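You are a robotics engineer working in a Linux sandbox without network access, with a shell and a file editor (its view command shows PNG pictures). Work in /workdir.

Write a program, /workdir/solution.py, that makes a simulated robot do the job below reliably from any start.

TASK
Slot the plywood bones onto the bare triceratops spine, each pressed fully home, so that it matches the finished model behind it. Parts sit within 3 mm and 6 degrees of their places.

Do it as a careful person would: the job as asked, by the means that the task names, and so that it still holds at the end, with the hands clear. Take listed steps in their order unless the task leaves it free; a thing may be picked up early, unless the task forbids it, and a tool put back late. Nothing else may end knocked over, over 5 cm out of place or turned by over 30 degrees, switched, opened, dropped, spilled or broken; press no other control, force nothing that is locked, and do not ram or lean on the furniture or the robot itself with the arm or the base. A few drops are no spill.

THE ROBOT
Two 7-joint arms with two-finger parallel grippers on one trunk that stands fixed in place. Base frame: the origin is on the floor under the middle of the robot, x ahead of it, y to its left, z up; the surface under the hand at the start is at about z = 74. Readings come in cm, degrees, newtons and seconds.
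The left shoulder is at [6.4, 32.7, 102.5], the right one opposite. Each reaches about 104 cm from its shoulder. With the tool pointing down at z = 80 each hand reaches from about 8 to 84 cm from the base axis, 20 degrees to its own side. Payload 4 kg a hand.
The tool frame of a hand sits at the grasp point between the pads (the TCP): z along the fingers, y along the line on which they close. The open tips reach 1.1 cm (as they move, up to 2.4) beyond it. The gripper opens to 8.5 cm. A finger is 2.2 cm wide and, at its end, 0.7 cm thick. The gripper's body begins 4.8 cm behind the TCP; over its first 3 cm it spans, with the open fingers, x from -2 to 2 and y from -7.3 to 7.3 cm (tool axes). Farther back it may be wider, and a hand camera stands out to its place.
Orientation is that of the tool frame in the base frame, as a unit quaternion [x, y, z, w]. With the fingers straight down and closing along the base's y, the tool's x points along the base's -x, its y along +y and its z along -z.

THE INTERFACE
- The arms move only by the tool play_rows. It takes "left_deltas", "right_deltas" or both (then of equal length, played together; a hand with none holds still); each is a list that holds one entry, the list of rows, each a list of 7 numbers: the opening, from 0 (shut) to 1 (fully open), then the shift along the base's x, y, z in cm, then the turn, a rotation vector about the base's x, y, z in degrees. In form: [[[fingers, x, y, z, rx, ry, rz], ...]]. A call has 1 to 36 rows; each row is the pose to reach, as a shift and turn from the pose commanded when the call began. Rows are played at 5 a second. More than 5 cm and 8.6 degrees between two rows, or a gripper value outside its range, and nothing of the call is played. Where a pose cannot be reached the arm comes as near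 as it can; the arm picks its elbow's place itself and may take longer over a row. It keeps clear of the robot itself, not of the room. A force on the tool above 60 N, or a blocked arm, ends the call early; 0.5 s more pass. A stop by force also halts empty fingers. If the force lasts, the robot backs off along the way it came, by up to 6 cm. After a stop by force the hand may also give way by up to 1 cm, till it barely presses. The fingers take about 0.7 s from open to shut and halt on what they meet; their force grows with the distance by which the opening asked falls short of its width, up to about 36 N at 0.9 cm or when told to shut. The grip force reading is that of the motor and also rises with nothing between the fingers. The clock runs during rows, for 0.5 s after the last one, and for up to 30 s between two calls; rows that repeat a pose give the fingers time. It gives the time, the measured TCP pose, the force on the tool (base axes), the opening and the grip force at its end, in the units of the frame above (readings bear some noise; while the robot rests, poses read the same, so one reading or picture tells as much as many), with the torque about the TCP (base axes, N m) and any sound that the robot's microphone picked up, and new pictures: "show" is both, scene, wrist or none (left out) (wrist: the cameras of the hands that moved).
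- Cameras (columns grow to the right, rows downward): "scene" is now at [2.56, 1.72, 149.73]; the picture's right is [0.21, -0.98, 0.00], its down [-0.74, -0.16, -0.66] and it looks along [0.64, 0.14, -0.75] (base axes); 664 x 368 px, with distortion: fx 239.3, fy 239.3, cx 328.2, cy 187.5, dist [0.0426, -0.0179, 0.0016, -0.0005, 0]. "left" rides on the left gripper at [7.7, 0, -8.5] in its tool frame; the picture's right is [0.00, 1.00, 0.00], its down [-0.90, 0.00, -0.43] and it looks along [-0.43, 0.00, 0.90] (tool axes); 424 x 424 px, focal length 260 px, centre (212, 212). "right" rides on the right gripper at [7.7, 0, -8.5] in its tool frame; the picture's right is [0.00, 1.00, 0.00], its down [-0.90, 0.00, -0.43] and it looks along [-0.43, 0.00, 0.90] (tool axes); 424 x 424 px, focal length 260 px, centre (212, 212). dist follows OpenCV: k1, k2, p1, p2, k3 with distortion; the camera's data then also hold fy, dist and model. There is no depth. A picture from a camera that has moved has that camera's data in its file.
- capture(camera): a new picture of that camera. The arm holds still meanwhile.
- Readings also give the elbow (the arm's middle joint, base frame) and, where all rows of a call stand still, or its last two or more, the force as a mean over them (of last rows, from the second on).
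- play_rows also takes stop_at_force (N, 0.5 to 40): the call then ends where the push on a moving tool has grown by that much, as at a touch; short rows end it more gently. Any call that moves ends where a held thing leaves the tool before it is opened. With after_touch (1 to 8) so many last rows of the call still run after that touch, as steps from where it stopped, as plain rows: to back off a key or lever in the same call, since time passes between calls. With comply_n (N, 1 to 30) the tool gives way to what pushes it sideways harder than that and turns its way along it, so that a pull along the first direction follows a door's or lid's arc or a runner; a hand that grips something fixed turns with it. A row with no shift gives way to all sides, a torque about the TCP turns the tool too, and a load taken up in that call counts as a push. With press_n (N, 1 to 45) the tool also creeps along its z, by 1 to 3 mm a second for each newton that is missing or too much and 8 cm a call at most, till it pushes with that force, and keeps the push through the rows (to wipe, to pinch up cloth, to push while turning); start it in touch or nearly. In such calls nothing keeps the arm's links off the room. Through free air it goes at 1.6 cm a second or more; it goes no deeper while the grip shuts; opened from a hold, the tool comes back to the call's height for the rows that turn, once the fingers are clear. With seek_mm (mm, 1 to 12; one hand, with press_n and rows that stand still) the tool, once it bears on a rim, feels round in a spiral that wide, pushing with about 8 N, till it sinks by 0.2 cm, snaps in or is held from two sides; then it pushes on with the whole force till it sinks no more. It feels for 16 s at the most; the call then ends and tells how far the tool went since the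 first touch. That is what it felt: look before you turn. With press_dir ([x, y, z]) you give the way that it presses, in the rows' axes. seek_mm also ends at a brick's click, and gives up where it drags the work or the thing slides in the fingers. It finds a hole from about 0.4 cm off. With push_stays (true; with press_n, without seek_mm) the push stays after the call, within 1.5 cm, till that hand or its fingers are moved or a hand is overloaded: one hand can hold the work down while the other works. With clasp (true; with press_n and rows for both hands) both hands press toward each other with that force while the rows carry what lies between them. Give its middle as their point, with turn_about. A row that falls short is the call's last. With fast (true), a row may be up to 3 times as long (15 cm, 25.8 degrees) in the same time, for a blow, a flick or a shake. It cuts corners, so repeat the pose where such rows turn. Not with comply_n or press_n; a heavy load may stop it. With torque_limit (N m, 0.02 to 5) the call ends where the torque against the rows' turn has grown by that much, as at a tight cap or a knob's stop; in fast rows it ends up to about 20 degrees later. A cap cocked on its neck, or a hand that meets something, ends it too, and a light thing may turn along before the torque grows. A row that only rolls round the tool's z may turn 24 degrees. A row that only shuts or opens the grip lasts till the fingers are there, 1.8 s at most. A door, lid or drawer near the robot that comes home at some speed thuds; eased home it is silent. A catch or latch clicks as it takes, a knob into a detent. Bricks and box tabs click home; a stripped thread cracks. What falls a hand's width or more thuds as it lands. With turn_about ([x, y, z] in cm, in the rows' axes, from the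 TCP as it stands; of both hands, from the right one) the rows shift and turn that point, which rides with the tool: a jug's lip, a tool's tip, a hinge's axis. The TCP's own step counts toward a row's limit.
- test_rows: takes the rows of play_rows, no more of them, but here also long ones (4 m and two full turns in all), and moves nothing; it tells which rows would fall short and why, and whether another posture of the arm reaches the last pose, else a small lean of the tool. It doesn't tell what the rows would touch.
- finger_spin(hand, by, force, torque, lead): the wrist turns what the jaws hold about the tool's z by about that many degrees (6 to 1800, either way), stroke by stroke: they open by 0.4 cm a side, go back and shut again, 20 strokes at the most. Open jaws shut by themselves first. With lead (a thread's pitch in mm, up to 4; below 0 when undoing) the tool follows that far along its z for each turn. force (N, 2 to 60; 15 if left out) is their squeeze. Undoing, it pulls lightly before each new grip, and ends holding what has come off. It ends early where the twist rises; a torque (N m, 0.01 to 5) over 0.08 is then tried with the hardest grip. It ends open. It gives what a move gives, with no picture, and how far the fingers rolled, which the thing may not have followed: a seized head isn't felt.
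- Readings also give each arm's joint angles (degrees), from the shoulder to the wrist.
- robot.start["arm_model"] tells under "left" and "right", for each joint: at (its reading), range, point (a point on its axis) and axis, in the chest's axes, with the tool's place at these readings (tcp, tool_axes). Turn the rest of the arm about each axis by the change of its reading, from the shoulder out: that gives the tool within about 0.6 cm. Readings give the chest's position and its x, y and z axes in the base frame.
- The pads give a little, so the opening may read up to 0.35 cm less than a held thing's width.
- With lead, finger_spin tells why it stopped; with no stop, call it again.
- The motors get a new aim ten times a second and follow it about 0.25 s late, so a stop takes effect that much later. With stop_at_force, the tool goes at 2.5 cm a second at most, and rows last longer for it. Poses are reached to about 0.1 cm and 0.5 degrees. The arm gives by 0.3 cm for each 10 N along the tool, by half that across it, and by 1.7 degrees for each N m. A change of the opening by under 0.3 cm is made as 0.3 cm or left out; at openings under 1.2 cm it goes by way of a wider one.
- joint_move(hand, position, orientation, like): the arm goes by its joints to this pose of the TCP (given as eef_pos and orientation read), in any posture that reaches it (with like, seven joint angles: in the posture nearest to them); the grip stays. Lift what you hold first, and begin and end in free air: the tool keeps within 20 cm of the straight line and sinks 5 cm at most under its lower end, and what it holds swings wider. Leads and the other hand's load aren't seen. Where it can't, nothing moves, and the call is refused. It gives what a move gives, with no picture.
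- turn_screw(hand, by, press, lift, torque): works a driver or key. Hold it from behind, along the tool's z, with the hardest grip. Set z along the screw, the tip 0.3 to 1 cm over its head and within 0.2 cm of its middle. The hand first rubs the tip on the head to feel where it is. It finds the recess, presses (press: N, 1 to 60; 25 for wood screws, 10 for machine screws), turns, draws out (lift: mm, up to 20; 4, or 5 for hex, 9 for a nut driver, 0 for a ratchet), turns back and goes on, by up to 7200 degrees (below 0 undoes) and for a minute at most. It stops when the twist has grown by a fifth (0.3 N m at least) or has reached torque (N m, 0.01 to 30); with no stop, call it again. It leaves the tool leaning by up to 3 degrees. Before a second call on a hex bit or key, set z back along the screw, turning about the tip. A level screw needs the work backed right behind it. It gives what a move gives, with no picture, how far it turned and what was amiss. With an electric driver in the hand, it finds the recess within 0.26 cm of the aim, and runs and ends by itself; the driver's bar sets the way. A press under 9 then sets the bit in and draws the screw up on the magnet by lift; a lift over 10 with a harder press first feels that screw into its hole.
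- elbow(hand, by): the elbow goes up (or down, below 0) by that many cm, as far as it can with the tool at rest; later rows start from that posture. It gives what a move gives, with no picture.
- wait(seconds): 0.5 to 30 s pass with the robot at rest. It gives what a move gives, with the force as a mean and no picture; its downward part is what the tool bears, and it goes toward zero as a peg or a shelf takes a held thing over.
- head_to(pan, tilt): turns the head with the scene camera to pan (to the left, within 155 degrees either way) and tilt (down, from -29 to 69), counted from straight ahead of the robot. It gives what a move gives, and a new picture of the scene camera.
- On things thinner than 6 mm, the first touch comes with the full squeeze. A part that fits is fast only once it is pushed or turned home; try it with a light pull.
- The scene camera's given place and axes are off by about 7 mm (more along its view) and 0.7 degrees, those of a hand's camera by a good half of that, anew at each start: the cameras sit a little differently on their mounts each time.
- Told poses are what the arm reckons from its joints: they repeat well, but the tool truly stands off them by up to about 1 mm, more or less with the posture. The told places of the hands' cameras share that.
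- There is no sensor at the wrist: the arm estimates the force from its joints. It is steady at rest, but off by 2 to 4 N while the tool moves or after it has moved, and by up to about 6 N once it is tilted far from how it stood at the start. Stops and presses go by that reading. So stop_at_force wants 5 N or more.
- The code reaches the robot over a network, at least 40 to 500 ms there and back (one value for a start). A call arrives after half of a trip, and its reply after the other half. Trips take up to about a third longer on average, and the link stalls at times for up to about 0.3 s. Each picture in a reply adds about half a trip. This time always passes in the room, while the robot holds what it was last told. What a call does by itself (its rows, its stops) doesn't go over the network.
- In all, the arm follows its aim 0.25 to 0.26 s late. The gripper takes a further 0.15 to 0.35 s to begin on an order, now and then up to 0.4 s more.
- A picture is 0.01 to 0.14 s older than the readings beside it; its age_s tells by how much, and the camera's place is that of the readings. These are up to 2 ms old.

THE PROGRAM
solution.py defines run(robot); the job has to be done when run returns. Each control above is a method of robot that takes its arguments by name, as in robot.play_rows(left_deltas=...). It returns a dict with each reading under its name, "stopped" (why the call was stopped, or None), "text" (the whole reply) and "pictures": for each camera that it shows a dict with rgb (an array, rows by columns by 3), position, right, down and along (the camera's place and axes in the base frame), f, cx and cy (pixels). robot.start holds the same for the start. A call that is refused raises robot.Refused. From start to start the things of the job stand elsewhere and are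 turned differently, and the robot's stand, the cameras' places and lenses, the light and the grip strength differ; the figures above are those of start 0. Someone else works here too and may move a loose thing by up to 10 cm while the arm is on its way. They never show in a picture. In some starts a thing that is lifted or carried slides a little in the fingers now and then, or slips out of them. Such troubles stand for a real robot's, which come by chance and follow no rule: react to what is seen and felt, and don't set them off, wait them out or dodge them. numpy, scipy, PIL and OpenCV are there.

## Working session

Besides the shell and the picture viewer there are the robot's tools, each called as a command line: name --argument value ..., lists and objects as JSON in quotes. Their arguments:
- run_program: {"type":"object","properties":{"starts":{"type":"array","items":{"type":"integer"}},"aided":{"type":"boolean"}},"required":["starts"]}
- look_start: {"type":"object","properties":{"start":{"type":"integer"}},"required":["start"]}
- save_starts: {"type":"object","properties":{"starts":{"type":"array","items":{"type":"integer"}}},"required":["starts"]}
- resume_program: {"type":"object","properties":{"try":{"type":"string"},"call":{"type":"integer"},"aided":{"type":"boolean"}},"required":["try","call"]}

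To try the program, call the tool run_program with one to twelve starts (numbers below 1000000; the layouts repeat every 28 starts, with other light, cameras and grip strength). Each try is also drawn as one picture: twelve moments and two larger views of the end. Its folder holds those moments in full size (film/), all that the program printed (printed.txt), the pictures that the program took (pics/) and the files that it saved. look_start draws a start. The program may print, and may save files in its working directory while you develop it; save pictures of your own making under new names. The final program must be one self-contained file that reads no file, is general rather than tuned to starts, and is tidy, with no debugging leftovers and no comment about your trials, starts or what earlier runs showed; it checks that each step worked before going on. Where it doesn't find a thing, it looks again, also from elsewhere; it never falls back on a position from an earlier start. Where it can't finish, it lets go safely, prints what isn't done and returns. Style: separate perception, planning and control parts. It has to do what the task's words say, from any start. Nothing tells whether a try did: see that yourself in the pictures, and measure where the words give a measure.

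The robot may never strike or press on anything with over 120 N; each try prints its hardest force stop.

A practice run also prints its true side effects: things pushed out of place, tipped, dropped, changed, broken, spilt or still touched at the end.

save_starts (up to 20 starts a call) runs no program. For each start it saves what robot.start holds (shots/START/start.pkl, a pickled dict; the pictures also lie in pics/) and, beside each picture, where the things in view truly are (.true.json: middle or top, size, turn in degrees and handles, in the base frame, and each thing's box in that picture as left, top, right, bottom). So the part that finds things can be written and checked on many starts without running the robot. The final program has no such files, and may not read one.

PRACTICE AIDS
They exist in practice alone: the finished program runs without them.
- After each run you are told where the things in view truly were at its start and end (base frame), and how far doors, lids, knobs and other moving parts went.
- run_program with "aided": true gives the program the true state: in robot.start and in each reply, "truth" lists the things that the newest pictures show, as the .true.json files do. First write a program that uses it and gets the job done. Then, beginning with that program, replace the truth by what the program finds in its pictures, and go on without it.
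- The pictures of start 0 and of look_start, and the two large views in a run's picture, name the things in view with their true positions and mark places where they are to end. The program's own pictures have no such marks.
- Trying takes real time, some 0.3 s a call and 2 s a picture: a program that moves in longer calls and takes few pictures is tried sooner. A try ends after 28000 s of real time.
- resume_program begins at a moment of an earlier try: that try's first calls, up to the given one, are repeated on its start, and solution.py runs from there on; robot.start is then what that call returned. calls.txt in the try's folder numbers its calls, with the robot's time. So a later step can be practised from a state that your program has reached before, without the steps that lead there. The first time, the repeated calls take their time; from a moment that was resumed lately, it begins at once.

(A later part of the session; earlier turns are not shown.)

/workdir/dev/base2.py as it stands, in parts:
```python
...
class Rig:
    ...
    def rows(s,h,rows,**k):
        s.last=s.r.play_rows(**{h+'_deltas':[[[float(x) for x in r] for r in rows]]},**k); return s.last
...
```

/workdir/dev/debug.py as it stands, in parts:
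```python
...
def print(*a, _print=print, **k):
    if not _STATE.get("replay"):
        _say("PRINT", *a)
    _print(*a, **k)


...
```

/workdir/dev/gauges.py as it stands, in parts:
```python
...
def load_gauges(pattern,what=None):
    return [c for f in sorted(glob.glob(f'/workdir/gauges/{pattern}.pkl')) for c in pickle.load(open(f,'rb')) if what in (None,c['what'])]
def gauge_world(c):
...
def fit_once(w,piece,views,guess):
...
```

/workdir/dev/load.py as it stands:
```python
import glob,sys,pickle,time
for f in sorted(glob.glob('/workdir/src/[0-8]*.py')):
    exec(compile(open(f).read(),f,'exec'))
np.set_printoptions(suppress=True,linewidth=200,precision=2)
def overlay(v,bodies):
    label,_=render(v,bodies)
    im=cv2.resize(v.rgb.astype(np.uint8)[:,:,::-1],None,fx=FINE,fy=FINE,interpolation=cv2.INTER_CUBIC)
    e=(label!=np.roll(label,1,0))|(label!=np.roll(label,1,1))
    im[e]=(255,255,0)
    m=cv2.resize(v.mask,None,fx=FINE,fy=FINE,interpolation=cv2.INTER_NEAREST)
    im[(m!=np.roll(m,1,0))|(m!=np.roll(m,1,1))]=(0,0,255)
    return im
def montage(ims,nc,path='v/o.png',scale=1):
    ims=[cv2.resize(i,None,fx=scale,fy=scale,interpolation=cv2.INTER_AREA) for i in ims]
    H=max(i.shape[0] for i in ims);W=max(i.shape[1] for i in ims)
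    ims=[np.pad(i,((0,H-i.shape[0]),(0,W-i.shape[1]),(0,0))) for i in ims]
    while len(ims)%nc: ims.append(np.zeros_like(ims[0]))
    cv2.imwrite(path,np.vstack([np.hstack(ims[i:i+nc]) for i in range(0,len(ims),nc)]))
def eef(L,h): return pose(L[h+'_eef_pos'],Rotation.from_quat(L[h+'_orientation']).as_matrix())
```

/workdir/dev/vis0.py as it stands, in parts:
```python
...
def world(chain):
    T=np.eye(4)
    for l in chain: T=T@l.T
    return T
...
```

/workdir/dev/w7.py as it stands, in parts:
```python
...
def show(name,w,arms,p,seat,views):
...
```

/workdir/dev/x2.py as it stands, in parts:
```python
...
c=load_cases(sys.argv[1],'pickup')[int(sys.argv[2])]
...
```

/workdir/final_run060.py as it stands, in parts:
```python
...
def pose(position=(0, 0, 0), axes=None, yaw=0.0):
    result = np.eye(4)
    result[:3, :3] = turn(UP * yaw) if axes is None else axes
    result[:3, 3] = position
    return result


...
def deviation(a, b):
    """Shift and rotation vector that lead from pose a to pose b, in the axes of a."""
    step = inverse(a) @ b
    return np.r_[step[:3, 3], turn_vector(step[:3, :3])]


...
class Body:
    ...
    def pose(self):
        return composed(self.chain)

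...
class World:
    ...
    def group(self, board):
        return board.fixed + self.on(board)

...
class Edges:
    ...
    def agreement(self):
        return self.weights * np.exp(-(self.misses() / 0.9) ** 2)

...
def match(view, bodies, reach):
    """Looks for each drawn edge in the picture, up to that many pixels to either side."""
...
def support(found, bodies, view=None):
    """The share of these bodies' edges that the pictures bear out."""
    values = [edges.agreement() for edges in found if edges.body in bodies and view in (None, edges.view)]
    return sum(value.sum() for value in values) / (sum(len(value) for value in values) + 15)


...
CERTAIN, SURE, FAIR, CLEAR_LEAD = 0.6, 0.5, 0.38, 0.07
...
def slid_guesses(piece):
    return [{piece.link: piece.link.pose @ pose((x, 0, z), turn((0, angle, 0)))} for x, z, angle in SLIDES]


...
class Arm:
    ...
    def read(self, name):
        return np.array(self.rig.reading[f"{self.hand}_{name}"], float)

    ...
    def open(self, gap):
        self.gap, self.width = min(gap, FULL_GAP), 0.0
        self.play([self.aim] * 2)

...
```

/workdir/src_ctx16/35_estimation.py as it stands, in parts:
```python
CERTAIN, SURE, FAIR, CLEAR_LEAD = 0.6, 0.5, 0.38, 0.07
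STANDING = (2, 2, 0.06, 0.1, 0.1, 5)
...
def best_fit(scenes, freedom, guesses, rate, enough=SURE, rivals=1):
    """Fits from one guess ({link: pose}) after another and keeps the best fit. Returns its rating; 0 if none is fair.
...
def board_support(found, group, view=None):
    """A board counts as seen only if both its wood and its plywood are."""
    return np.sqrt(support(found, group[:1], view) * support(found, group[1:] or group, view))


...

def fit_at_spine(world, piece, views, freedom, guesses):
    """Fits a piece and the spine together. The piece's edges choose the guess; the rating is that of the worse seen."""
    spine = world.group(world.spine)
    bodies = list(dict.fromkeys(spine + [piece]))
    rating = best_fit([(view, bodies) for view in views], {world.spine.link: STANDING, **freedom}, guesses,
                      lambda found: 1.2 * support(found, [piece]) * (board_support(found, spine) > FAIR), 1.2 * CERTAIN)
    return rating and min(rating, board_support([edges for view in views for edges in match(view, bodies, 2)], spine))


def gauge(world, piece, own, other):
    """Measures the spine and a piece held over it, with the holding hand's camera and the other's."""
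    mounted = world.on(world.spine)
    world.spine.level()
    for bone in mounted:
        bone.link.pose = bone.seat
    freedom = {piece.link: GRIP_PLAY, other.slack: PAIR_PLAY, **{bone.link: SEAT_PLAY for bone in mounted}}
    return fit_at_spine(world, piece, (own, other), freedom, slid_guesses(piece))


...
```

```bash
cd /workdir; python3 - <<'E'
p='src/35_estimation.py'; s=open(p).read()
old=s[s.index('def fit_at_spine'):s.index('def gauge(world')]
new='''def fit_at_spine(world, piece, views, freedom, guesses):
    """Fits a piece and the spine together. The piece's edges choose the guess; the rating is that of the worse seen."""
    spine, tallies = world.group(world.spine), [0]
    bodies = list(dict.fromkeys(spine + [piece]))

    def rate(found):
        """A guess must not gain by putting the piece where fewer of its edges would show."""
        if board_support(found, spine) <= FAIR:
            return 0
        tallies.append(sum(edges.agreement().sum() for edges in found if edges.body is piece))
        return 1.2 * support(found, [piece]) * (tallies[-1] > 0.9 * max(tallies))

    rating = best_fit([(view, bodies) for view in views], {world.spine.link: STANDING, **freedom}, guesses, rate,
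                      1.2 * CERTAIN)
    return rating and min(rating, board_support([edges for view in views for edges in match(view, bodies, 2)], spine))


'''
open(p,'w').write(s.replace(old,new))
open('dev/old_fit.py','w').write(old.replace('def fit_at_spine','def old_fit_at_spine'))
E
cat > dev/m2.py <<'E'
exec(open('/workdir/dev/gauges.py').read())
exec(open('/workdir/dev/old_fit.py').read())
new_fit_at_spine=fit_at_spine
def both(c):
    global fit_at_spine
    out=[]
    for f in (old_fit_at_spine,new_fit_at_spine):
        fit_at_spine=f
        w,p,views=gauge_world(c)
        r=gauge(w,p,*views)
        d=deviation(c['grip'],p.link.pose); out.append((r,d))
    same=abs(out[0][0]-out[1][0])<1e-6 and np.allclose(out[0][1],out[1][1],atol=1e-6)
    return f"{'same' if same else 'DIFF'} {c['run'][4:]} #{c['n']} {p.kind[:6]:6} "+' | '.join(f"{r:.2f} ({d[0]:.1f},{d[2]:.1f},{d[4]:.0f})" for r,d in out[:2-same])
if __name__=='__main__':
    cs=load_gauges(sys.argv[1],'gauge'); print(len(cs))
    with Pool(2) as P:
        for l in P.imap(both,cs): print(l,flush=True)
E
time timeout 560 python3 dev/m2.py '063*' 
```

```text
29
same start295 #36 hip bo 0.61 (-0.0,-0.0,-0)
same start295 #39 hip bo 0.53 (-0.0,-0.1,1)
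same start295 #57 should 0.71 (0.1,-0.7,-0)
same start295 #60 should 0.72 (0.1,-0.7,-0)
same start295 #82 hind l 0.62 (0.1,-0.2,-1)
same start295 #85 hind l 0.65 (0.1,-0.2,-0)
same start295 #106 hind l 0.53 (0.1,0.0,-1)
same start295 #109 hind l 0.66 (0.2,-0.0,-1)
same start295 #128 forele 0.66 (0.1,-0.1,0)
DIFF start295 #131 forele 0.62 (-0.1,-0.1,14) | 0.60 (-0.0,-0.1,-1)
same start295 #134 forele 0.64 (-0.2,-0.1,11)
same start295 #137 forele 0.65 (-0.1,-0.3,11)
same start295 #143 forele 0.63 (0.1,-0.3,8)
same start295 #148 forele 0.63 (0.1,-0.4,6)
same start295 #153 forele 0.63 (0.3,-0.2,-2)
same start295 #156 forele 0.63 (0.4,-0.1,-4)
DIFF start295 #163 forele 0.60 (0.2,-0.1,9) | 0.59 (0.3,-0.2,-5)
same start295 #166 forele 0.64 (0.3,-0.0,5)
same start295 #169 forele 0.66 (0.4,0.1,-2)
same start295 #189 forele 0.68 (0.0,-0.1,1)
same start295 #192 forele 0.64 (-0.0,-0.0,0)
same start295 #210 middle 0.74 (0.0,-0.0,-0)
same start295 #213 middle 0.73 (0.0,-0.1,-1)
same start295 #261 long r 0.66 (-0.1,0.1,-0)
same start295 #264 long r 0.60 (-0.1,0.1,-0)
same start295 #284 short  0.70 (0.0,-0.0,-0)
same start295 #287 short  0.67 (0.0,-0.0,-0)
same start295 #307 frill  0.63 (0.0,-0.1,0)
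same start295 #310 frill  0.62 (0.0,-0.1,0)
real	5m54.432s
user	11m15.856s
sys	0m20.867s
```

```bash
cd /workdir; cat > dev/m3.py <<'E'
exec(open('/workdir/dev/gauges.py').read())
def both(c):
    w,p,views=gauge_world(c); s0=w.spine.link.pose.copy()
    best={'old':(FAIR,None),'new':(FAIR,None)}; most=0; rows=[]
    for i,g in enumerate(slid_guesses(p)):
        w.spine.link.pose=s0.copy()
        found,spine=fit_once(w,p,views,g[p.link])
        ok=board_support(found,spine)>FAIR
        t=sum(e.agreement().sum() for e in found if e.body is p)*ok; most=max(most,t)
        r=1.2*support(found,[p])*ok; d=deviation(c['grip'],p.link.pose)
        rows.append(f"{r:.2f}/{t:.0f}({d[0]:.1f},{d[2]:.1f},{d[4]:.0f})")
        for k,v in (('old',r),('new',r*(t>0.9*most))):
            b=best[k][0]
            if b<=1.2*CERTAIN and v>b+CLEAR_LEAD*(b>SURE): best[k]=(v,i)
        if all(b[0]>1.2*CERTAIN for b in best.values()): break
    o,n=best['old'][1],best['new'][1]
    return f"{'same' if o==n else 'DIFF'} {c['run'][4:]} #{c['n']} {p.kind[:6]:6} {o} {n} "+(' '.join(rows) if o or n or o!=n else '')
if __name__=='__main__':
    cs=[c for a in sys.argv[1:] for c in load_gauges(a,'gauge')]; print(len(cs))
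    with Pool(2) as P:
        for l in P.imap(both,cs): print(l,flush=True)
E
time timeout 1500 python3 dev/m3.py '04*' '058*' > /tmp/m3.txt; wc -l /tmp/m3.txt; grep -v ' 0 0 $' /tmp/m3.txt
```

```text
Still running in the background as job /tmp/bash_jobs.1000/870beb7223f6 (pid 9942).
```

```bash
cat /tmp/bash_jobs.1000/870beb7223f6/stdout | cut -c1-230
```

```text
156 /tmp/m3.txt
155
same start234 #59 hip bo 1 1 0.25/78(-0.0,0.0,3) 0.78/306(-0.2,-1.5,-0)
DIFF start240 #83 hind l 1 4 0.49/86(0.3,-2.9,2) 0.57/77(0.3,-4.0,1) 0.42/70(0.1,-2.9,13) 0.32/44(0.4,-2.9,-11) 0.57/79(1.3,-2.9,-3) 0.40/64(-0.7,-2.9,5) 0.60/73(0.2,-4.9,1) 0.56/69(0.2,-5.8,1)
same start240 #88 hind l None None 
same start240 #88 hind l None None 
same start240 #254 short  2 2 0.54/104(0.3,-0.1,-16) 0.39/67(0.5,-1.0,-16) 0.67/122(-0.0,-0.0,-0) 0.28/55(0.5,-0.3,-30) 0.26/38(1.3,0.2,-16) 0.22/54(-0.8,-0.6,-16) 0.28/44(0.9,-2.0,-15) 0.26/41(1.3,-3.1,-15)
same start240 #257 short  2 2 0.56/105(0.4,-0.1,-15) 0.46/83(0.6,-0.8,-15) 0.66/123(0.0,-0.1,-2) 0.32/66(0.6,-0.2,-29) 0.21/26(1.6,0.3,-15) 0.24/55(-0.6,-0.5,-15) 0.28/53(1.0,-2.0,-14) 0.26/44(1.3,-3.0,-15)
same start255 #156 hind l 1 1 0.74/223(0.0,0.1,0) 0.81/248(0.1,0.1,0)
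```

```bash
cd /workdir; sed -i 's/tallies\[-1\] > 0.9 \* max(tallies)/tallies[-1] > 0.8 * max(tallies)/' src/35_estimation.py; grep -n "tallies" src/35_estimation.py; python3 dev/build.py
```

```text
160:    spine, tallies = world.group(world.spine), [0]
167:        tallies.append(sum(edges.agreement().sum() for edges in found if edges.body is piece))
168:        return 1.2 * support(found, [piece]) * (tallies[-1] > 0.8 * max(tallies))
3089 lines
```

run_program --starts '[295]' --aided true

```text
start 295: the program ran to its end; ended at 880 s after 305 calls; force stops 0; side effects: none; picture: runs/064_start295/film.png
truly, at the start (base frame, cm): dinosaur spine middle [61.6, -7.6, 80.8], turned -76.0 degrees; middle rib middle [58.9, 29.4, 78.1], turned -178.0 degrees; long rib middle [63.3, 30.3, 78.9], turned -178.0 degrees; short rib middle [54.6, 29.2, 77.4], turned -178.0 degrees; brown hip bone middle [63.7, 20.8, 77.3], turned -178.0 degrees; green hind leg middle [68.8, -32.7, 79.6], turned -91.0 degrees; green hind leg middle [68.7, -40.7, 79.6], turned -91.0 degrees; yellow shoulder bone middle [59.3, 20.6, 77.3], turned -178.0 degrees; blue foreleg middle [63.8, -32.6, 79.3], turned -91.0 degrees; blue foreleg middle [63.7, -40.6, 79.3], turned -91.0 degrees; orange frill middle [55.0, 19.9, 77.7], turned -178.0 degrees; bone holder middle [59.2, 24.6, 74.9], turned -88.0 degrees
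truly, at the end (base frame, cm): dinosaur spine middle [61.6, -7.6, 80.8], turned -76.0 degrees; middle rib middle [60.7, -4.2, 85.4], turned -75.0 degrees; long rib middle [61.4, -6.9, 84.6], turned -75.0 degrees; short rib middle [62.1, -9.6, 85.8], turned -75.0 degrees; brown hip bone middle [60.0, -1.5, 86.1], turned -76.0 degrees; green hind leg middle [63.2, 0.2, 81.8], turned -76.0 degrees; green hind leg middle [56.4, -1.5, 81.8], turned -76.0 degrees; yellow shoulder bone middle [62.8, -12.3, 85.6], turned -75.0 degrees; blue foreleg middle [59.7, -14.1, 81.4], turned -75.0 degrees; blue foreleg middle [66.5, -12.3, 81.4], turned -75.0 degrees; orange frill middle [63.7, -15.6, 86.1], turned 104.0 degrees
foreleg: it has not snapped home
done 10 CPU 181 calls 305 t 879.5
```

```bash
cd /workdir; grep -n "TROUBLE" runs/064_start295/trace.txt; n=$(grep -n "TROUBLE" runs/064_start295/trace.txt | head -1 | cut -d: -f1); sed -n "$((n-110)),$((n+5))p" runs/064_start295/trace.txt | cut -c1-200
```

```text
430:      TROUBLE it has not snapped home
431:    TROUBLE it has not snapped home
      #106 capture {'camera': 'right'}
      #107 capture {'camera': 'left'}
      > gauge  hind leg  
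        fit [0.62 0.62 0.   0.   0.   0.   0.   0.  ] slack [-0.   -0.07  0.    0.08  0.03  0.03]
        spine [61.66 -7.73 73.99] -75.6 ERR [ 0.06 -0.13] 0.4
        grip [-0.09 -0.03 -0.21  0.08  1.25  0.04] mounted [-0.2 -0.  -0.1] [-0.   0.1  0.1]
        piece off seat [-0.55  0.03 14.43  0.27  1.32 -0.33]
        = 0.6160567742145245 cpu 10.3
      #108 t329 r 20r [56.03  0.19 88.38] F [ 1.  -0.7 -0.3] gap 0.59 [27, 49, -15, 64, 13, 70, 63] 
      = None cpu 10.6
    > insert  hind leg
      #109 capture {'camera': 'right'}
      #110 capture {'camera': 'left'}
      > gauge  hind leg  
        fit [0.84] slack [-0.05 -0.08  0.03  0.07 -0.03 -0.01]
        spine [61.73 -7.83 74.  ] -75.5 ERR [ 0.13 -0.23] 0.5
        grip [ 0.01 -0.03 -0.25  0.08  0.89  0.05] mounted [-0.  0.  0.] [-0.1 -0.1 -0.1]
        piece off seat [-0.66 -0.02  2.78  0.02 -0.43 -0.  ]
      > press right [56.2 -0.4 85.6]
        #111 t335 r 17r [56.16 -0.41 85.73] F [-1.2  2.   0.9] gap 0.59 [26, 50, -15, 66, 13, 66, 63] 
        #112 t336 r 2r [56.17 -0.4  85.69] F [-2.6 -0.8  8.1] gap 0.59 [27, 50, -14, 66, 14, 66, 62] 
        #113 t337 r 2r [56.16 -0.42 85.58] F [-1.6 -1.6 12.6] gap 0.59 [27, 50, -14, 67, 14, 65, 62] 
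        #114 t338 r 2r [56.18 -0.44 85.49] F [-3.  -3.1 19.3] gap 0.59 [26, 50, -14, 67, 14, 64, 62]  heard: snap
        #115 t340 r 6r [56.18 -0.45 85.49] F [ 0.1  0.6 -0.8] gap 0.59 [26, 50, -15, 67, 13, 64, 63] 
        =  cpu 0.0
    > release  hind leg
      #116 t342 r 2r [56.17 -0.44 85.49] F [ 0.6 -1.  -1.3] gap 1.47 [27, 50, -14, 68, 14, 64, 62] 
      > sits_home  right hind leg 
        > withdraw  right
          #117 t344 r 9r [56.15 -0.4  93.96] F [ 0.8 -1.6 -0.2] gap 1.47 [27, 45, -15, 60, 13, 76, 64] 
        #118 capture {'camera': 'left'}
        > gauge_seated  hind leg 
          fit [0.6  0.51] slack [ 0.02 -0.03  0.03  0.03  0.04  0.02]
          seated [ 0.01  0.    0.01  0.01 -0.35  0.06]
        = True cpu 1.3
    = None cpu 14.3
  = None cpu 14.3
> is_due  foreleg
  = True cpu 0.0
> carry_out  foreleg
  > advance  foreleg
    > tidy 
    > take  foreleg
      > untwist 
      > sight  right leg holder [ 63.7 -41.7  82.7]
        #119 t351 r 21r [ 61.94 -32.26  94.58] F [-0.1 -1.5  0.3] gap 8.47 [12, 39, 21, 71, -14, 72, -37] 
        #120 t353 r 9r [ 63.7  -41.77  94.75] F [-0.3 -0.2  0. ] gap 8.47 [6, 44, 31, 64, -21, 77, -68] 
        #121 capture {'camera': 'right'}
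        > locate  leg holder  
          fit [0.79 0.78] slack [-0.    0.   -0.   -0.   -0.01 -0.  ]
          leg holder [ 66.2  -36.66  73.99] -90.3 ERR [0.   0.04] -0.3
        = True cpu 0.7
      > pinch  right [ 63.7 -41.7  82.7]
        #122 t356 r 2r [ 63.69 -41.76  94.76] F [-0.2 -0.1 -0.1] gap 1.99 [6, 43, 31, 64, -21, 77, -68] 
        #123 t363 r 21r [ 63.68 -41.81  82.71] F [-1.3 -1.5 -0.3] gap 1.99 [5, 51, 28, 74, -25, 61, -64] 
        #124 t364 r 2r [ 63.68 -41.81  82.73] F [-1.4 -1.4 -0.1] gap 0.59 [5, 50, 28, 74, -25, 61, -64] 
        = True cpu 0.0
      #125 t366 r 5r [ 63.64 -41.81  84.25] F [ 0.3 -0.3 -1.4] gap 0.59 [5, 49, 28, 73, -24, 63, -65] 
      holds foreleg right tilt 0 tool in piece [1.06 0.   8.01] pad 4.1
    > is_due  foreleg
      = True cpu 0.0
    > hover  right foreleg
      #126 t371 r 19r [ 66.93 -14.01  99.53] F [-0.1 -1.6 -2.2] gap 0.59 [25, 51, 27, 39, -20, 93, -85] 
      > watch  right foreleg
        #127 t372 l 5r [ 52.01  -7.85 100.52] F [-0.1 -1.7 -0.2] gap 8.5 [38, 25, -12, 94, 28, 32, 98] 
      #128 capture {'camera': 'right'}
      #129 capture {'camera': 'left'}
      > gauge  foreleg  
        fit [0.73 0.73 0.71 0.   0.   0.   0.   0.  ] slack [-0.03 -0.08 -0.05  0.06  0.02  0.05]
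        spine [61.66 -7.76 74.02] -75.7 ERR [ 0.06 -0.16] 0.3
        grip [ 0.    0.01 -0.03 -0.03  0.33  0.01] mounted [-0.1 -0.  -0. ] [-0.2  0.   0.2]
        piece off seat [ 0.7   0.04 14.56  0.16  0.41 -0.25]
        = 0.6492218368592177 cpu 10.0
      #130 t389 r 20r [ 66.85 -14.06  87.77] F [-0.2  0.   0.6] gap 0.59 [28, 54, 27, 54, -22, 76, -82] 
      = None cpu 10.2
    > insert  foreleg
      #131 capture {'camera': 'right'}
      #132 capture {'camera': 'left'}
      > gauge  foreleg  
        fit [0.62 0.53 0.   0.53 0.56 0.   0.   0.  ] slack [-0.03 -0.05 -0.04  0.05  0.02  0.06]
        spine [61.68 -7.74 74.04] -75.7 ERR [ 0.08 -0.14] 0.3
        grip [-0.05  0.03 -0.07 -0.01 -1.43  0.03] mounted [-0.1 -0.  -0. ] [-0.1  0.  -0. ]
        piece off seat [ 0.37 -0.01  2.71  0.08 -1.91  0.04]
        = 0.622616286658275 cpu 11.0
      > press right [ 66.8 -13.6  85. ]
        #133 t405 r 17r [ 66.81 -13.72  85.93] F [ 1.3  0.7 -1.9] gap 0.59 [27, 55, 26, 56, -24, 73, -80] STOP stopped in row 16 (right hand): the force on the tool changed by as much as was asked; th
        #134 t406 r 2r [ 66.83 -13.74  85.9 ] F [-2.8 -0.5  4. ] gap 0.59 [27, 55, 25, 56, -24, 73, -80] 
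        #135 t407 r 2r [ 66.83 -13.74  85.7 ] F [-2.6 -0.9  7.7] gap 0.59 [26, 55, 25, 56, -24, 72, -79] 
        #136 t408 r 2r [ 66.79 -13.58  85.11] F [-1.7  1.1  6.2] gap 0.59 [27, 55, 25, 57, -24, 71, -79] 
        #137 t409 r 2r [ 66.75 -13.53  84.97] F [-2.8  0.4 10.5] gap 0.59 [27, 55, 25, 58, -24, 71, -79] 
        #138 t410 r 2r [ 66.69 -13.21  84.42] F [-2.4  3.5 10.4] gap 0.59 [27, 56, 25, 58, -24, 70, -79] 
        #139 t412 r 5r [ 66.7  -13.26  84.43] F [-0.2 -0.8 -1.8] gap 0.59 [27, 56, 25, 58, -24, 70, -79] 
        =  cpu 0.0
      = None cpu 11.0
    > release  foreleg
      #140 t414 r 2r [ 66.7  -13.26  84.42] F [-0.1 -1.2 -2.5] gap 1.47 [27, 56, 25, 58, -24, 70, -79] 
      > sits_home  right foreleg 
        > withdraw  right
          #141 t416 r 10r [ 66.73 -13.26  94.07] F [ 1.2 -2.6 -1.2] gap 1.47 [26, 51, 26, 49, -22, 83, -82] 
        #142 capture {'camera': 'left'}
        > gauge_seated  foreleg 
          fit [0.05 0.  ] slack [0. 0. 0. 0. 0. 0.]
          seated [0. 0. 0. 0. 0. 0.]
        #143 t421 r 14r [ 35.33 -52.18 105.04] F [ 0.7 -1.7  1.4] gap 1.47 [-6, 6, 31, 100, -4, 75, 5] 
        #144 t423 l 5r [ 57.25 -13.36  93.76] F [-1.4 -1.3  0.5] gap 8.5 [46, 47, -10, 61, 30, 60, 101] 
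        #145 capture {'camera': 'left'}
        > gauge_seated  foreleg 
          fit [0.   0.16] slack [0. 0. 0. 0. 0. 0.]
          seated [0. 0. 0. 0. 0. 0.]
        = 0 cpu 3.0
      TROUBLE it has not snapped home
    TROUBLE it has not snapped home
  PRINT foreleg: it has not snapped home
  > recover 
    > get_clear  left
    > get_clear  right
```

```bash
cd /workdir; cat dev/caps.py; cat src/20_kit.py | sed -n 1,130p; cat src/50_control.py | sed -n 95,167p
```

```text
"""Pictures of a run by call number: dev/caps.py RUN from to [columns]"""
import cv2,glob,numpy as np,sys
run,a,b=sys.argv[1],int(sys.argv[2]),int(sys.argv[3]); nc=int(sys.argv[4]) if len(sys.argv)>4 else 4
calls=[int(l.split()[0]) for l in open(f'runs/{run}/calls.txt') if l.split()[0].isdigit() and l.split()[-1]=='capture']
pics=sorted(f for f in glob.glob(f'runs/{run}/pics/*.png') if 'scene' not in f and '/000_' not in f)
print(len(calls),len(pics))
ims=[]
for n,f in zip(calls,pics):
    if a<=n<=b:
        im=cv2.imread(f); cv2.putText(im,f"{n} {f.split('_')[-1][0]}",(5,22),0,0.7,(0,255,255),2); ims.append(im)
while len(ims)%nc: ims.append(np.zeros_like(ims[0]))
cv2.imwrite('v/o.png',np.vstack([np.hstack(ims[i:i+nc]) for i in range(0,len(ims),nc)]))
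# ======================================================================================
# The kit: shapes of its pieces, how they stand in their holders and how they join
# ======================================================================================

TABLE_HEIGHT = 74.0
PLINTH_HEIGHT = 9.0
PLY = 0.6
HOLDER_FLOOR = 0.7
HOLDER_DEPTH = 1.1
JOINT_OVERLAP = 2.3


def bone(slot_top, flank, colour):
    """A symmetric bone: the slot at its middle, one flank, and the tab on top."""
    slot = [(0, slot_top + 0.05), (0.33, slot_top + 0.05), (0.33, slot_top - 0.77), (0.48, slot_top - 1.03)]
    tab = [(0.78, slot_top + 1.72), (0.69, slot_top + 3.12), (0, slot_top + 3.31)]
    return Plate(mirrored(slot + flank + tab), PLY, colour)


GIRDLE = [(1.24, 0.93), (2.21, 0.02), (4.5, 0.02), (4.5, 2.0), (3.95, 2.0), (3.83, 1.7), (3.83, 0.99),
          (3.18, 0.99), (3.18, 1.72), (3.05, 2.0), (2.6, 2.0)]
SHAPES = {
    "hip bone": bone(2.0, GIRDLE + [(1.89, 3.43)], "brown"),
    "shoulder bone": bone(2.0, GIRDLE + [(1.26, 3.45)], "yellow"),
    "short rib": bone(2.2, [(0.85, 1.29), (1.16, 1.53), (1.41, 1.36), (1.45, 0.89), (1.32, 0.44), (1.1, 0.18),
                            (1.21, 0), (1.67, 0), (2.02, 0.5), (2.26, 1.26), (2.23, 2.2), (2.01, 2.91),
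                            (1.51, 3.46)], "pale"),
    "middle rib": bone(3.6, [(0.88, 2.72), (1.46, 2.93), (1.72, 2.72), (1.86, 1.97), (1.8, 0.99), (1.52, 0.16),
                             (1.62, 0), (2.08, 0), (2.35, 0.7), (2.62, 1.65), (2.66, 2.7), (2.6, 3.5),
                             (2.36, 4.22), (1.93, 4.67)], "pale"),
    "long rib": bone(5.2, [(0.99, 4.36), (1.62, 4.53), (1.94, 4.31), (2.12, 3.5), (2.15, 1.99), (2.02, 0.87),
                           (1.81, 0.18), (1.92, 0), (2.38, 0), (2.64, 0.9), (2.89, 2.18), (2.97, 3.77),
                           (2.89, 4.93), (2.61, 5.76), (2.19, 6.22)], "pale"),
    "frill": Plate(mirrored([(0, 1.15), (0.33, 1.15), (0.33, 0.27), (0.46, 0), (1.38, 0), (2.58, 1.28), (2.49, 2.18),
                             (2.98, 2.9), (2.5, 3.61), (2.59, 4.5), (1.82, 4.87), (1.51, 5.66), (0.67, 5.61),
                             (0, 6.08)]), PLY, "orange"),
    "foreleg": Plate([(-2.25, 6.09), (-1.43, 5.96), (-1.27, 6.23), (-1.27, 7.2), (-0.61, 7.2), (-0.61, 6.22),
                      (-0.5, 6.0), (-0.29, 5.97), (-0.43, 3.31), (-0.06, 1.32), (-0.34, 0), (2.27, 0), (2.16, 0.51),
                      (1.1, 1.01), (1.04, 3.38), (1.44, 5.76), (1.25, 7.24), (1.03, 8.18), (0.5, 8.87),
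                      (-0.36, 9.15), (-1.22, 9.04), (-1.91, 8.53), (-2.29, 7.71)], PLY, "blue"),
    "hind leg": Plate([(2.35, 6.41), (2.45, 7.88), (2.17, 8.83), (1.44, 9.48), (0.32, 9.82), (-0.88, 9.6),
                       (-1.65, 9.05), (-2.08, 8.13), (-2.34, 6.26), (-1.95, 3.53), (-2.35, 1.04), (-2.49, -0.05),
                       (0.39, -0.05), (0.36, 0.35), (-0.91, 0.86), (-0.3, 3.62), (0.33, 6.36), (0.44, 6.36),
                       (0.55, 6.62), (0.55, 7.67), (1.22, 7.67), (1.22, 6.6), (1.35, 6.32)], PLY, "green"),
}
RIBS = ("short rib", "middle rib", "long rib")
SCALLOP = 30  # the degrees from one point of the frill's rim to the next

# Where (x, z) each piece meets the floor of the slot that takes it, and those floors.
SLOT_ENDS = {"hip bone": (0, 2.0), "shoulder bone": (0, 2.0), "short rib": (0, 2.2), "middle rib": (0, 3.6),
             "long rib": (0, 5.2), "frill": (0, 1.1), "foreleg": (-0.94, 7.17), "hind leg": (0.89, 7.64)}
SPINE_SLOTS = [(-7.0, 11.48), (-4.2, 11.57), (-1.4, 11.56), (1.4, 11.27), (4.2, 10.98), (7.6, 10.19)]
LEG_SLOT = (3.5, 1.05)
CARRIERS = {"hind leg": ("hip bone", 0), "foreleg": ("shoulder bone", 4)}


def spine_outline():
    back = np.array([(-16.3, 7.96), (-12.6, 10.32), (-10.53, 11.59), (-9.09, 12.3), (-7.5, 12.58), (-5.51, 12.72),
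                     (-2.75, 12.79), (0, 12.66), (2.76, 12.33), (5.93, 11.75), (8.1, 11.34)])
    corners = [tuple(p) for p in back if min(abs(p[0] - x) for x, _ in SPINE_SLOTS) > 0.55]
    for (x, floor), side in itertools.product(SPINE_SLOTS, (-1, 1)):
        top = np.interp(x + side * 0.48, *back.T)
        corners += [(x + side * 0.48, top), (x + side * 0.321, top - 0.27), (x + side * 0.32, floor - 0.02)]
    head = [(9.63, 11.48), (10.31, 11.88), (13.05, 13.56), (13.17, 13.47), (11.02, 10.96), (12.63, 9.97),
            (13.85, 11.1), (13.74, 9.35), (14.94, 8.15), (14.83, 6.94), (13.89, 7.65), (12.35, 7.65), (13.91, 6.98),
            (13.42, 6.45), (10.19, 6.95), (9.05, 8.3), (8.23, 8.83)]
    belly = [(5.36, 9.47), (2.67, 9.92), (-0.08, 10.26), (-2.57, 10.39), (-5.59, 10.29), (-8.07, 10.08),
             (-10.16, 9.64), (-12.58, 8.71), (-16.27, 7.52)]
    return sorted(corners) + head + belly


BASE_OFFSET = -0.5
POST = block(0.44, 0.44, 7.4, "brown")
STAND = [(block(30, 14, 2.6, "wood"), (BASE_OFFSET, 0, 0)), (Plate(spine_outline(), PLY, "pale"), (0, 0, 0)),
         (POST, (-5.6, 0, 2.6)), (POST, (2.8, 0, 2.6))]
BOARDS = {"bone holder": [(block(19, 11.6, 1.8, "wood"), (0, 0, 0))],
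          "leg holder": [(block(16, 7.8, 1.8, "wood"), (0, 0, 0))],
          "spine": STAND, "finished model": STAND}
STOCK = {"bone holder": [("hip bone", 4.0, 4.4), ("shoulder bone", 4.0, 0), ("frill", 4.5, -4.4),
                         ("long rib", -5.5, 4.4), ("middle rib", -4.8, 0), ("short rib", -4.8, -4.4)],
         "leg holder": [("hind leg", 4, 2.5), ("hind leg", -4, 2.5), ("foreleg", 4, -2.5), ("foreleg", -4, -2.5)]}


def slot_end(kind):
    x, z = SLOT_ENDS[kind]
    return np.array([x, 0, z], float)


def seat_on_spine(kind, slot):
    """The pose, in the spine's frame, of a bone that is home in that slot."""
    x, floor = SPINE_SLOTS[slot]
    return pose((x, 0, floor), yaw=90) @ pose(-slot_end(kind))


def seat_of_leg(kind, side):
    """The pose, in the spine's frame, of a leg that is home on that side."""
    carrier = seat_on_spine(*CARRIERS[kind])
    return pose(transform(carrier, (side * LEG_SLOT[0], 0, LEG_SLOT[1])) - slot_end(kind))


def seats(ribs):
    """Every piece's kind and seat, in an order that leaves the fingers room."""
    return ([(kind, seat_on_spine(kind, slot)) for kind, slot in CARRIERS.values()]
            + [(kind, seat_of_leg(kind, side)) for kind in CARRIERS for side in (1, -1)]
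            + [(kind, seat_on_spine(kind, slot)) for kind, slot in [*zip(ribs, (1, 2, 3)), ("frill", 5)]])


def equivalents(kind, frame):
    """The poses in which a piece looks the same as at this one."""
    return [frame] if kind in CARRIERS else [frame, frame @ pose(yaw=180)]


class Body:
    """A plate that hangs on a chain of links."""

    def __init__(self, plate, chain):
        self.plate, self.chain = plate, chain

    @property
    def pose(self):
        return composed(self.chain)

    @property
    def middle(self):
        return transform(self.pose, self.plate.middle)

    def distances(self, points):
        """How far points lie outside the box around the plate."""
        local = transform(inverse(self.pose), points)
        return np.maximum(self.plate.low - local, local - self.plate.high).max(-1)
        poses = []
        for leg in legs:
            poses += thinned(poses[-1] if poses else self.aim, leg, stride) + leg[-1:]
        self.play(poses + poses[-1:], **options)
        if poses and not within(self.tool, poses[-1], 0.4, 2.0):
            self.aim = self.tool
            return False
        return True

    def line(self, *goals):
        """Straight paths through these poses."""
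        return [line_path(self.model, start, goal, np.zeros(3)) for start, goal in zip((self.aim, *goals), goals)]

    def feel(self, legs, force=TOUCH):
        """Follows paths slowly, stopping at a touch. Tells whether it arrived."""
        return self.follow(legs, 0.8, stop_at_force=force)

    def open(self, gap):
        self.gap, self.width = min(gap, FULL_GAP), 0.0
        self.play([self.aim] * 2)

    def grasp(self, width=PLY):
        """Shuts the fingers. Tells whether they hold something of about that width.

        Edges are then squeezed only lightly, so that the jaws do not snap shut on a piece that slips.
        """
        self.open(0)
        if self.holding and -0.25 * width - 0.1 < self.read("finger_gap") - width < 0.1 * width + 0.2:
            self.width = float(self.read("finger_gap"))
        if self.width > 3 * PLY:
            self.gap = self.width - EDGE_SQUEEZE
        return self.width > 0

    def unwind(self):
        """Goes by the joints to the parking pose and posture. Tells whether it could."""
        park = self.model.park
        try:
            self.rig.call("joint_move", hand=self.hand, position=park[:3, 3].tolist(), like=list(PARK_POSTURE),
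                          orientation=Rotation.from_matrix(park[:3, :3]).as_quat().tolist())
        except Trouble:
            return False
        self.aim = self.link.pose = self.tool
        self.check_hold()
        return True

    def raise_elbow(self):
        """Brings the elbow back up if it has swung aside."""
        sunk = self.model.elbow(self.aim)[2] - self.read("elbow")[2]
        if sunk > 6:
            self.rig.call("elbow", hand=self.hand, by=float(sunk - 1))
            self.link.pose = self.tool
            self.check_hold()

    def press(self, home):
        """Goes down to a pose and pushes harder and harder, giving way sideways, until something snaps.

        At the slot's mouth it pushes only gently. Tells whether it got near that pose and came to bear there.
        """
        idle, bore = self.read("contact_force"), False
        self.follow(self.line(shifted(home, UP * (self.aim[2, 3] - home[2, 3])), home), 0.3, stop_at_force=TOUCH)
        for _ in range(14):
            force, height = self.read("contact_force") - idle, self.tool[2, 3] - home[2, 3]
            inside, step = height < 0.5, np.r_[np.clip(0.03 * force[:2], -0.2, 0.2), -0.5]
            bore = bore or (inside and force[2] > TOUCH)
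            if (self.rig.snapped or force[2] > (HOME_PUSH if inside else MOUTH_PUSH) or not -0.5 < height < MOUTH_HEIGHT
                    or not self.play([shifted(self.aim, step * share) for share in (0.5, 1)])):
                break
        self.relax()
        return bore

    def relax(self):
        """Takes the push off without moving what is held."""
        self.play(self.line(self.tool)[0])
```

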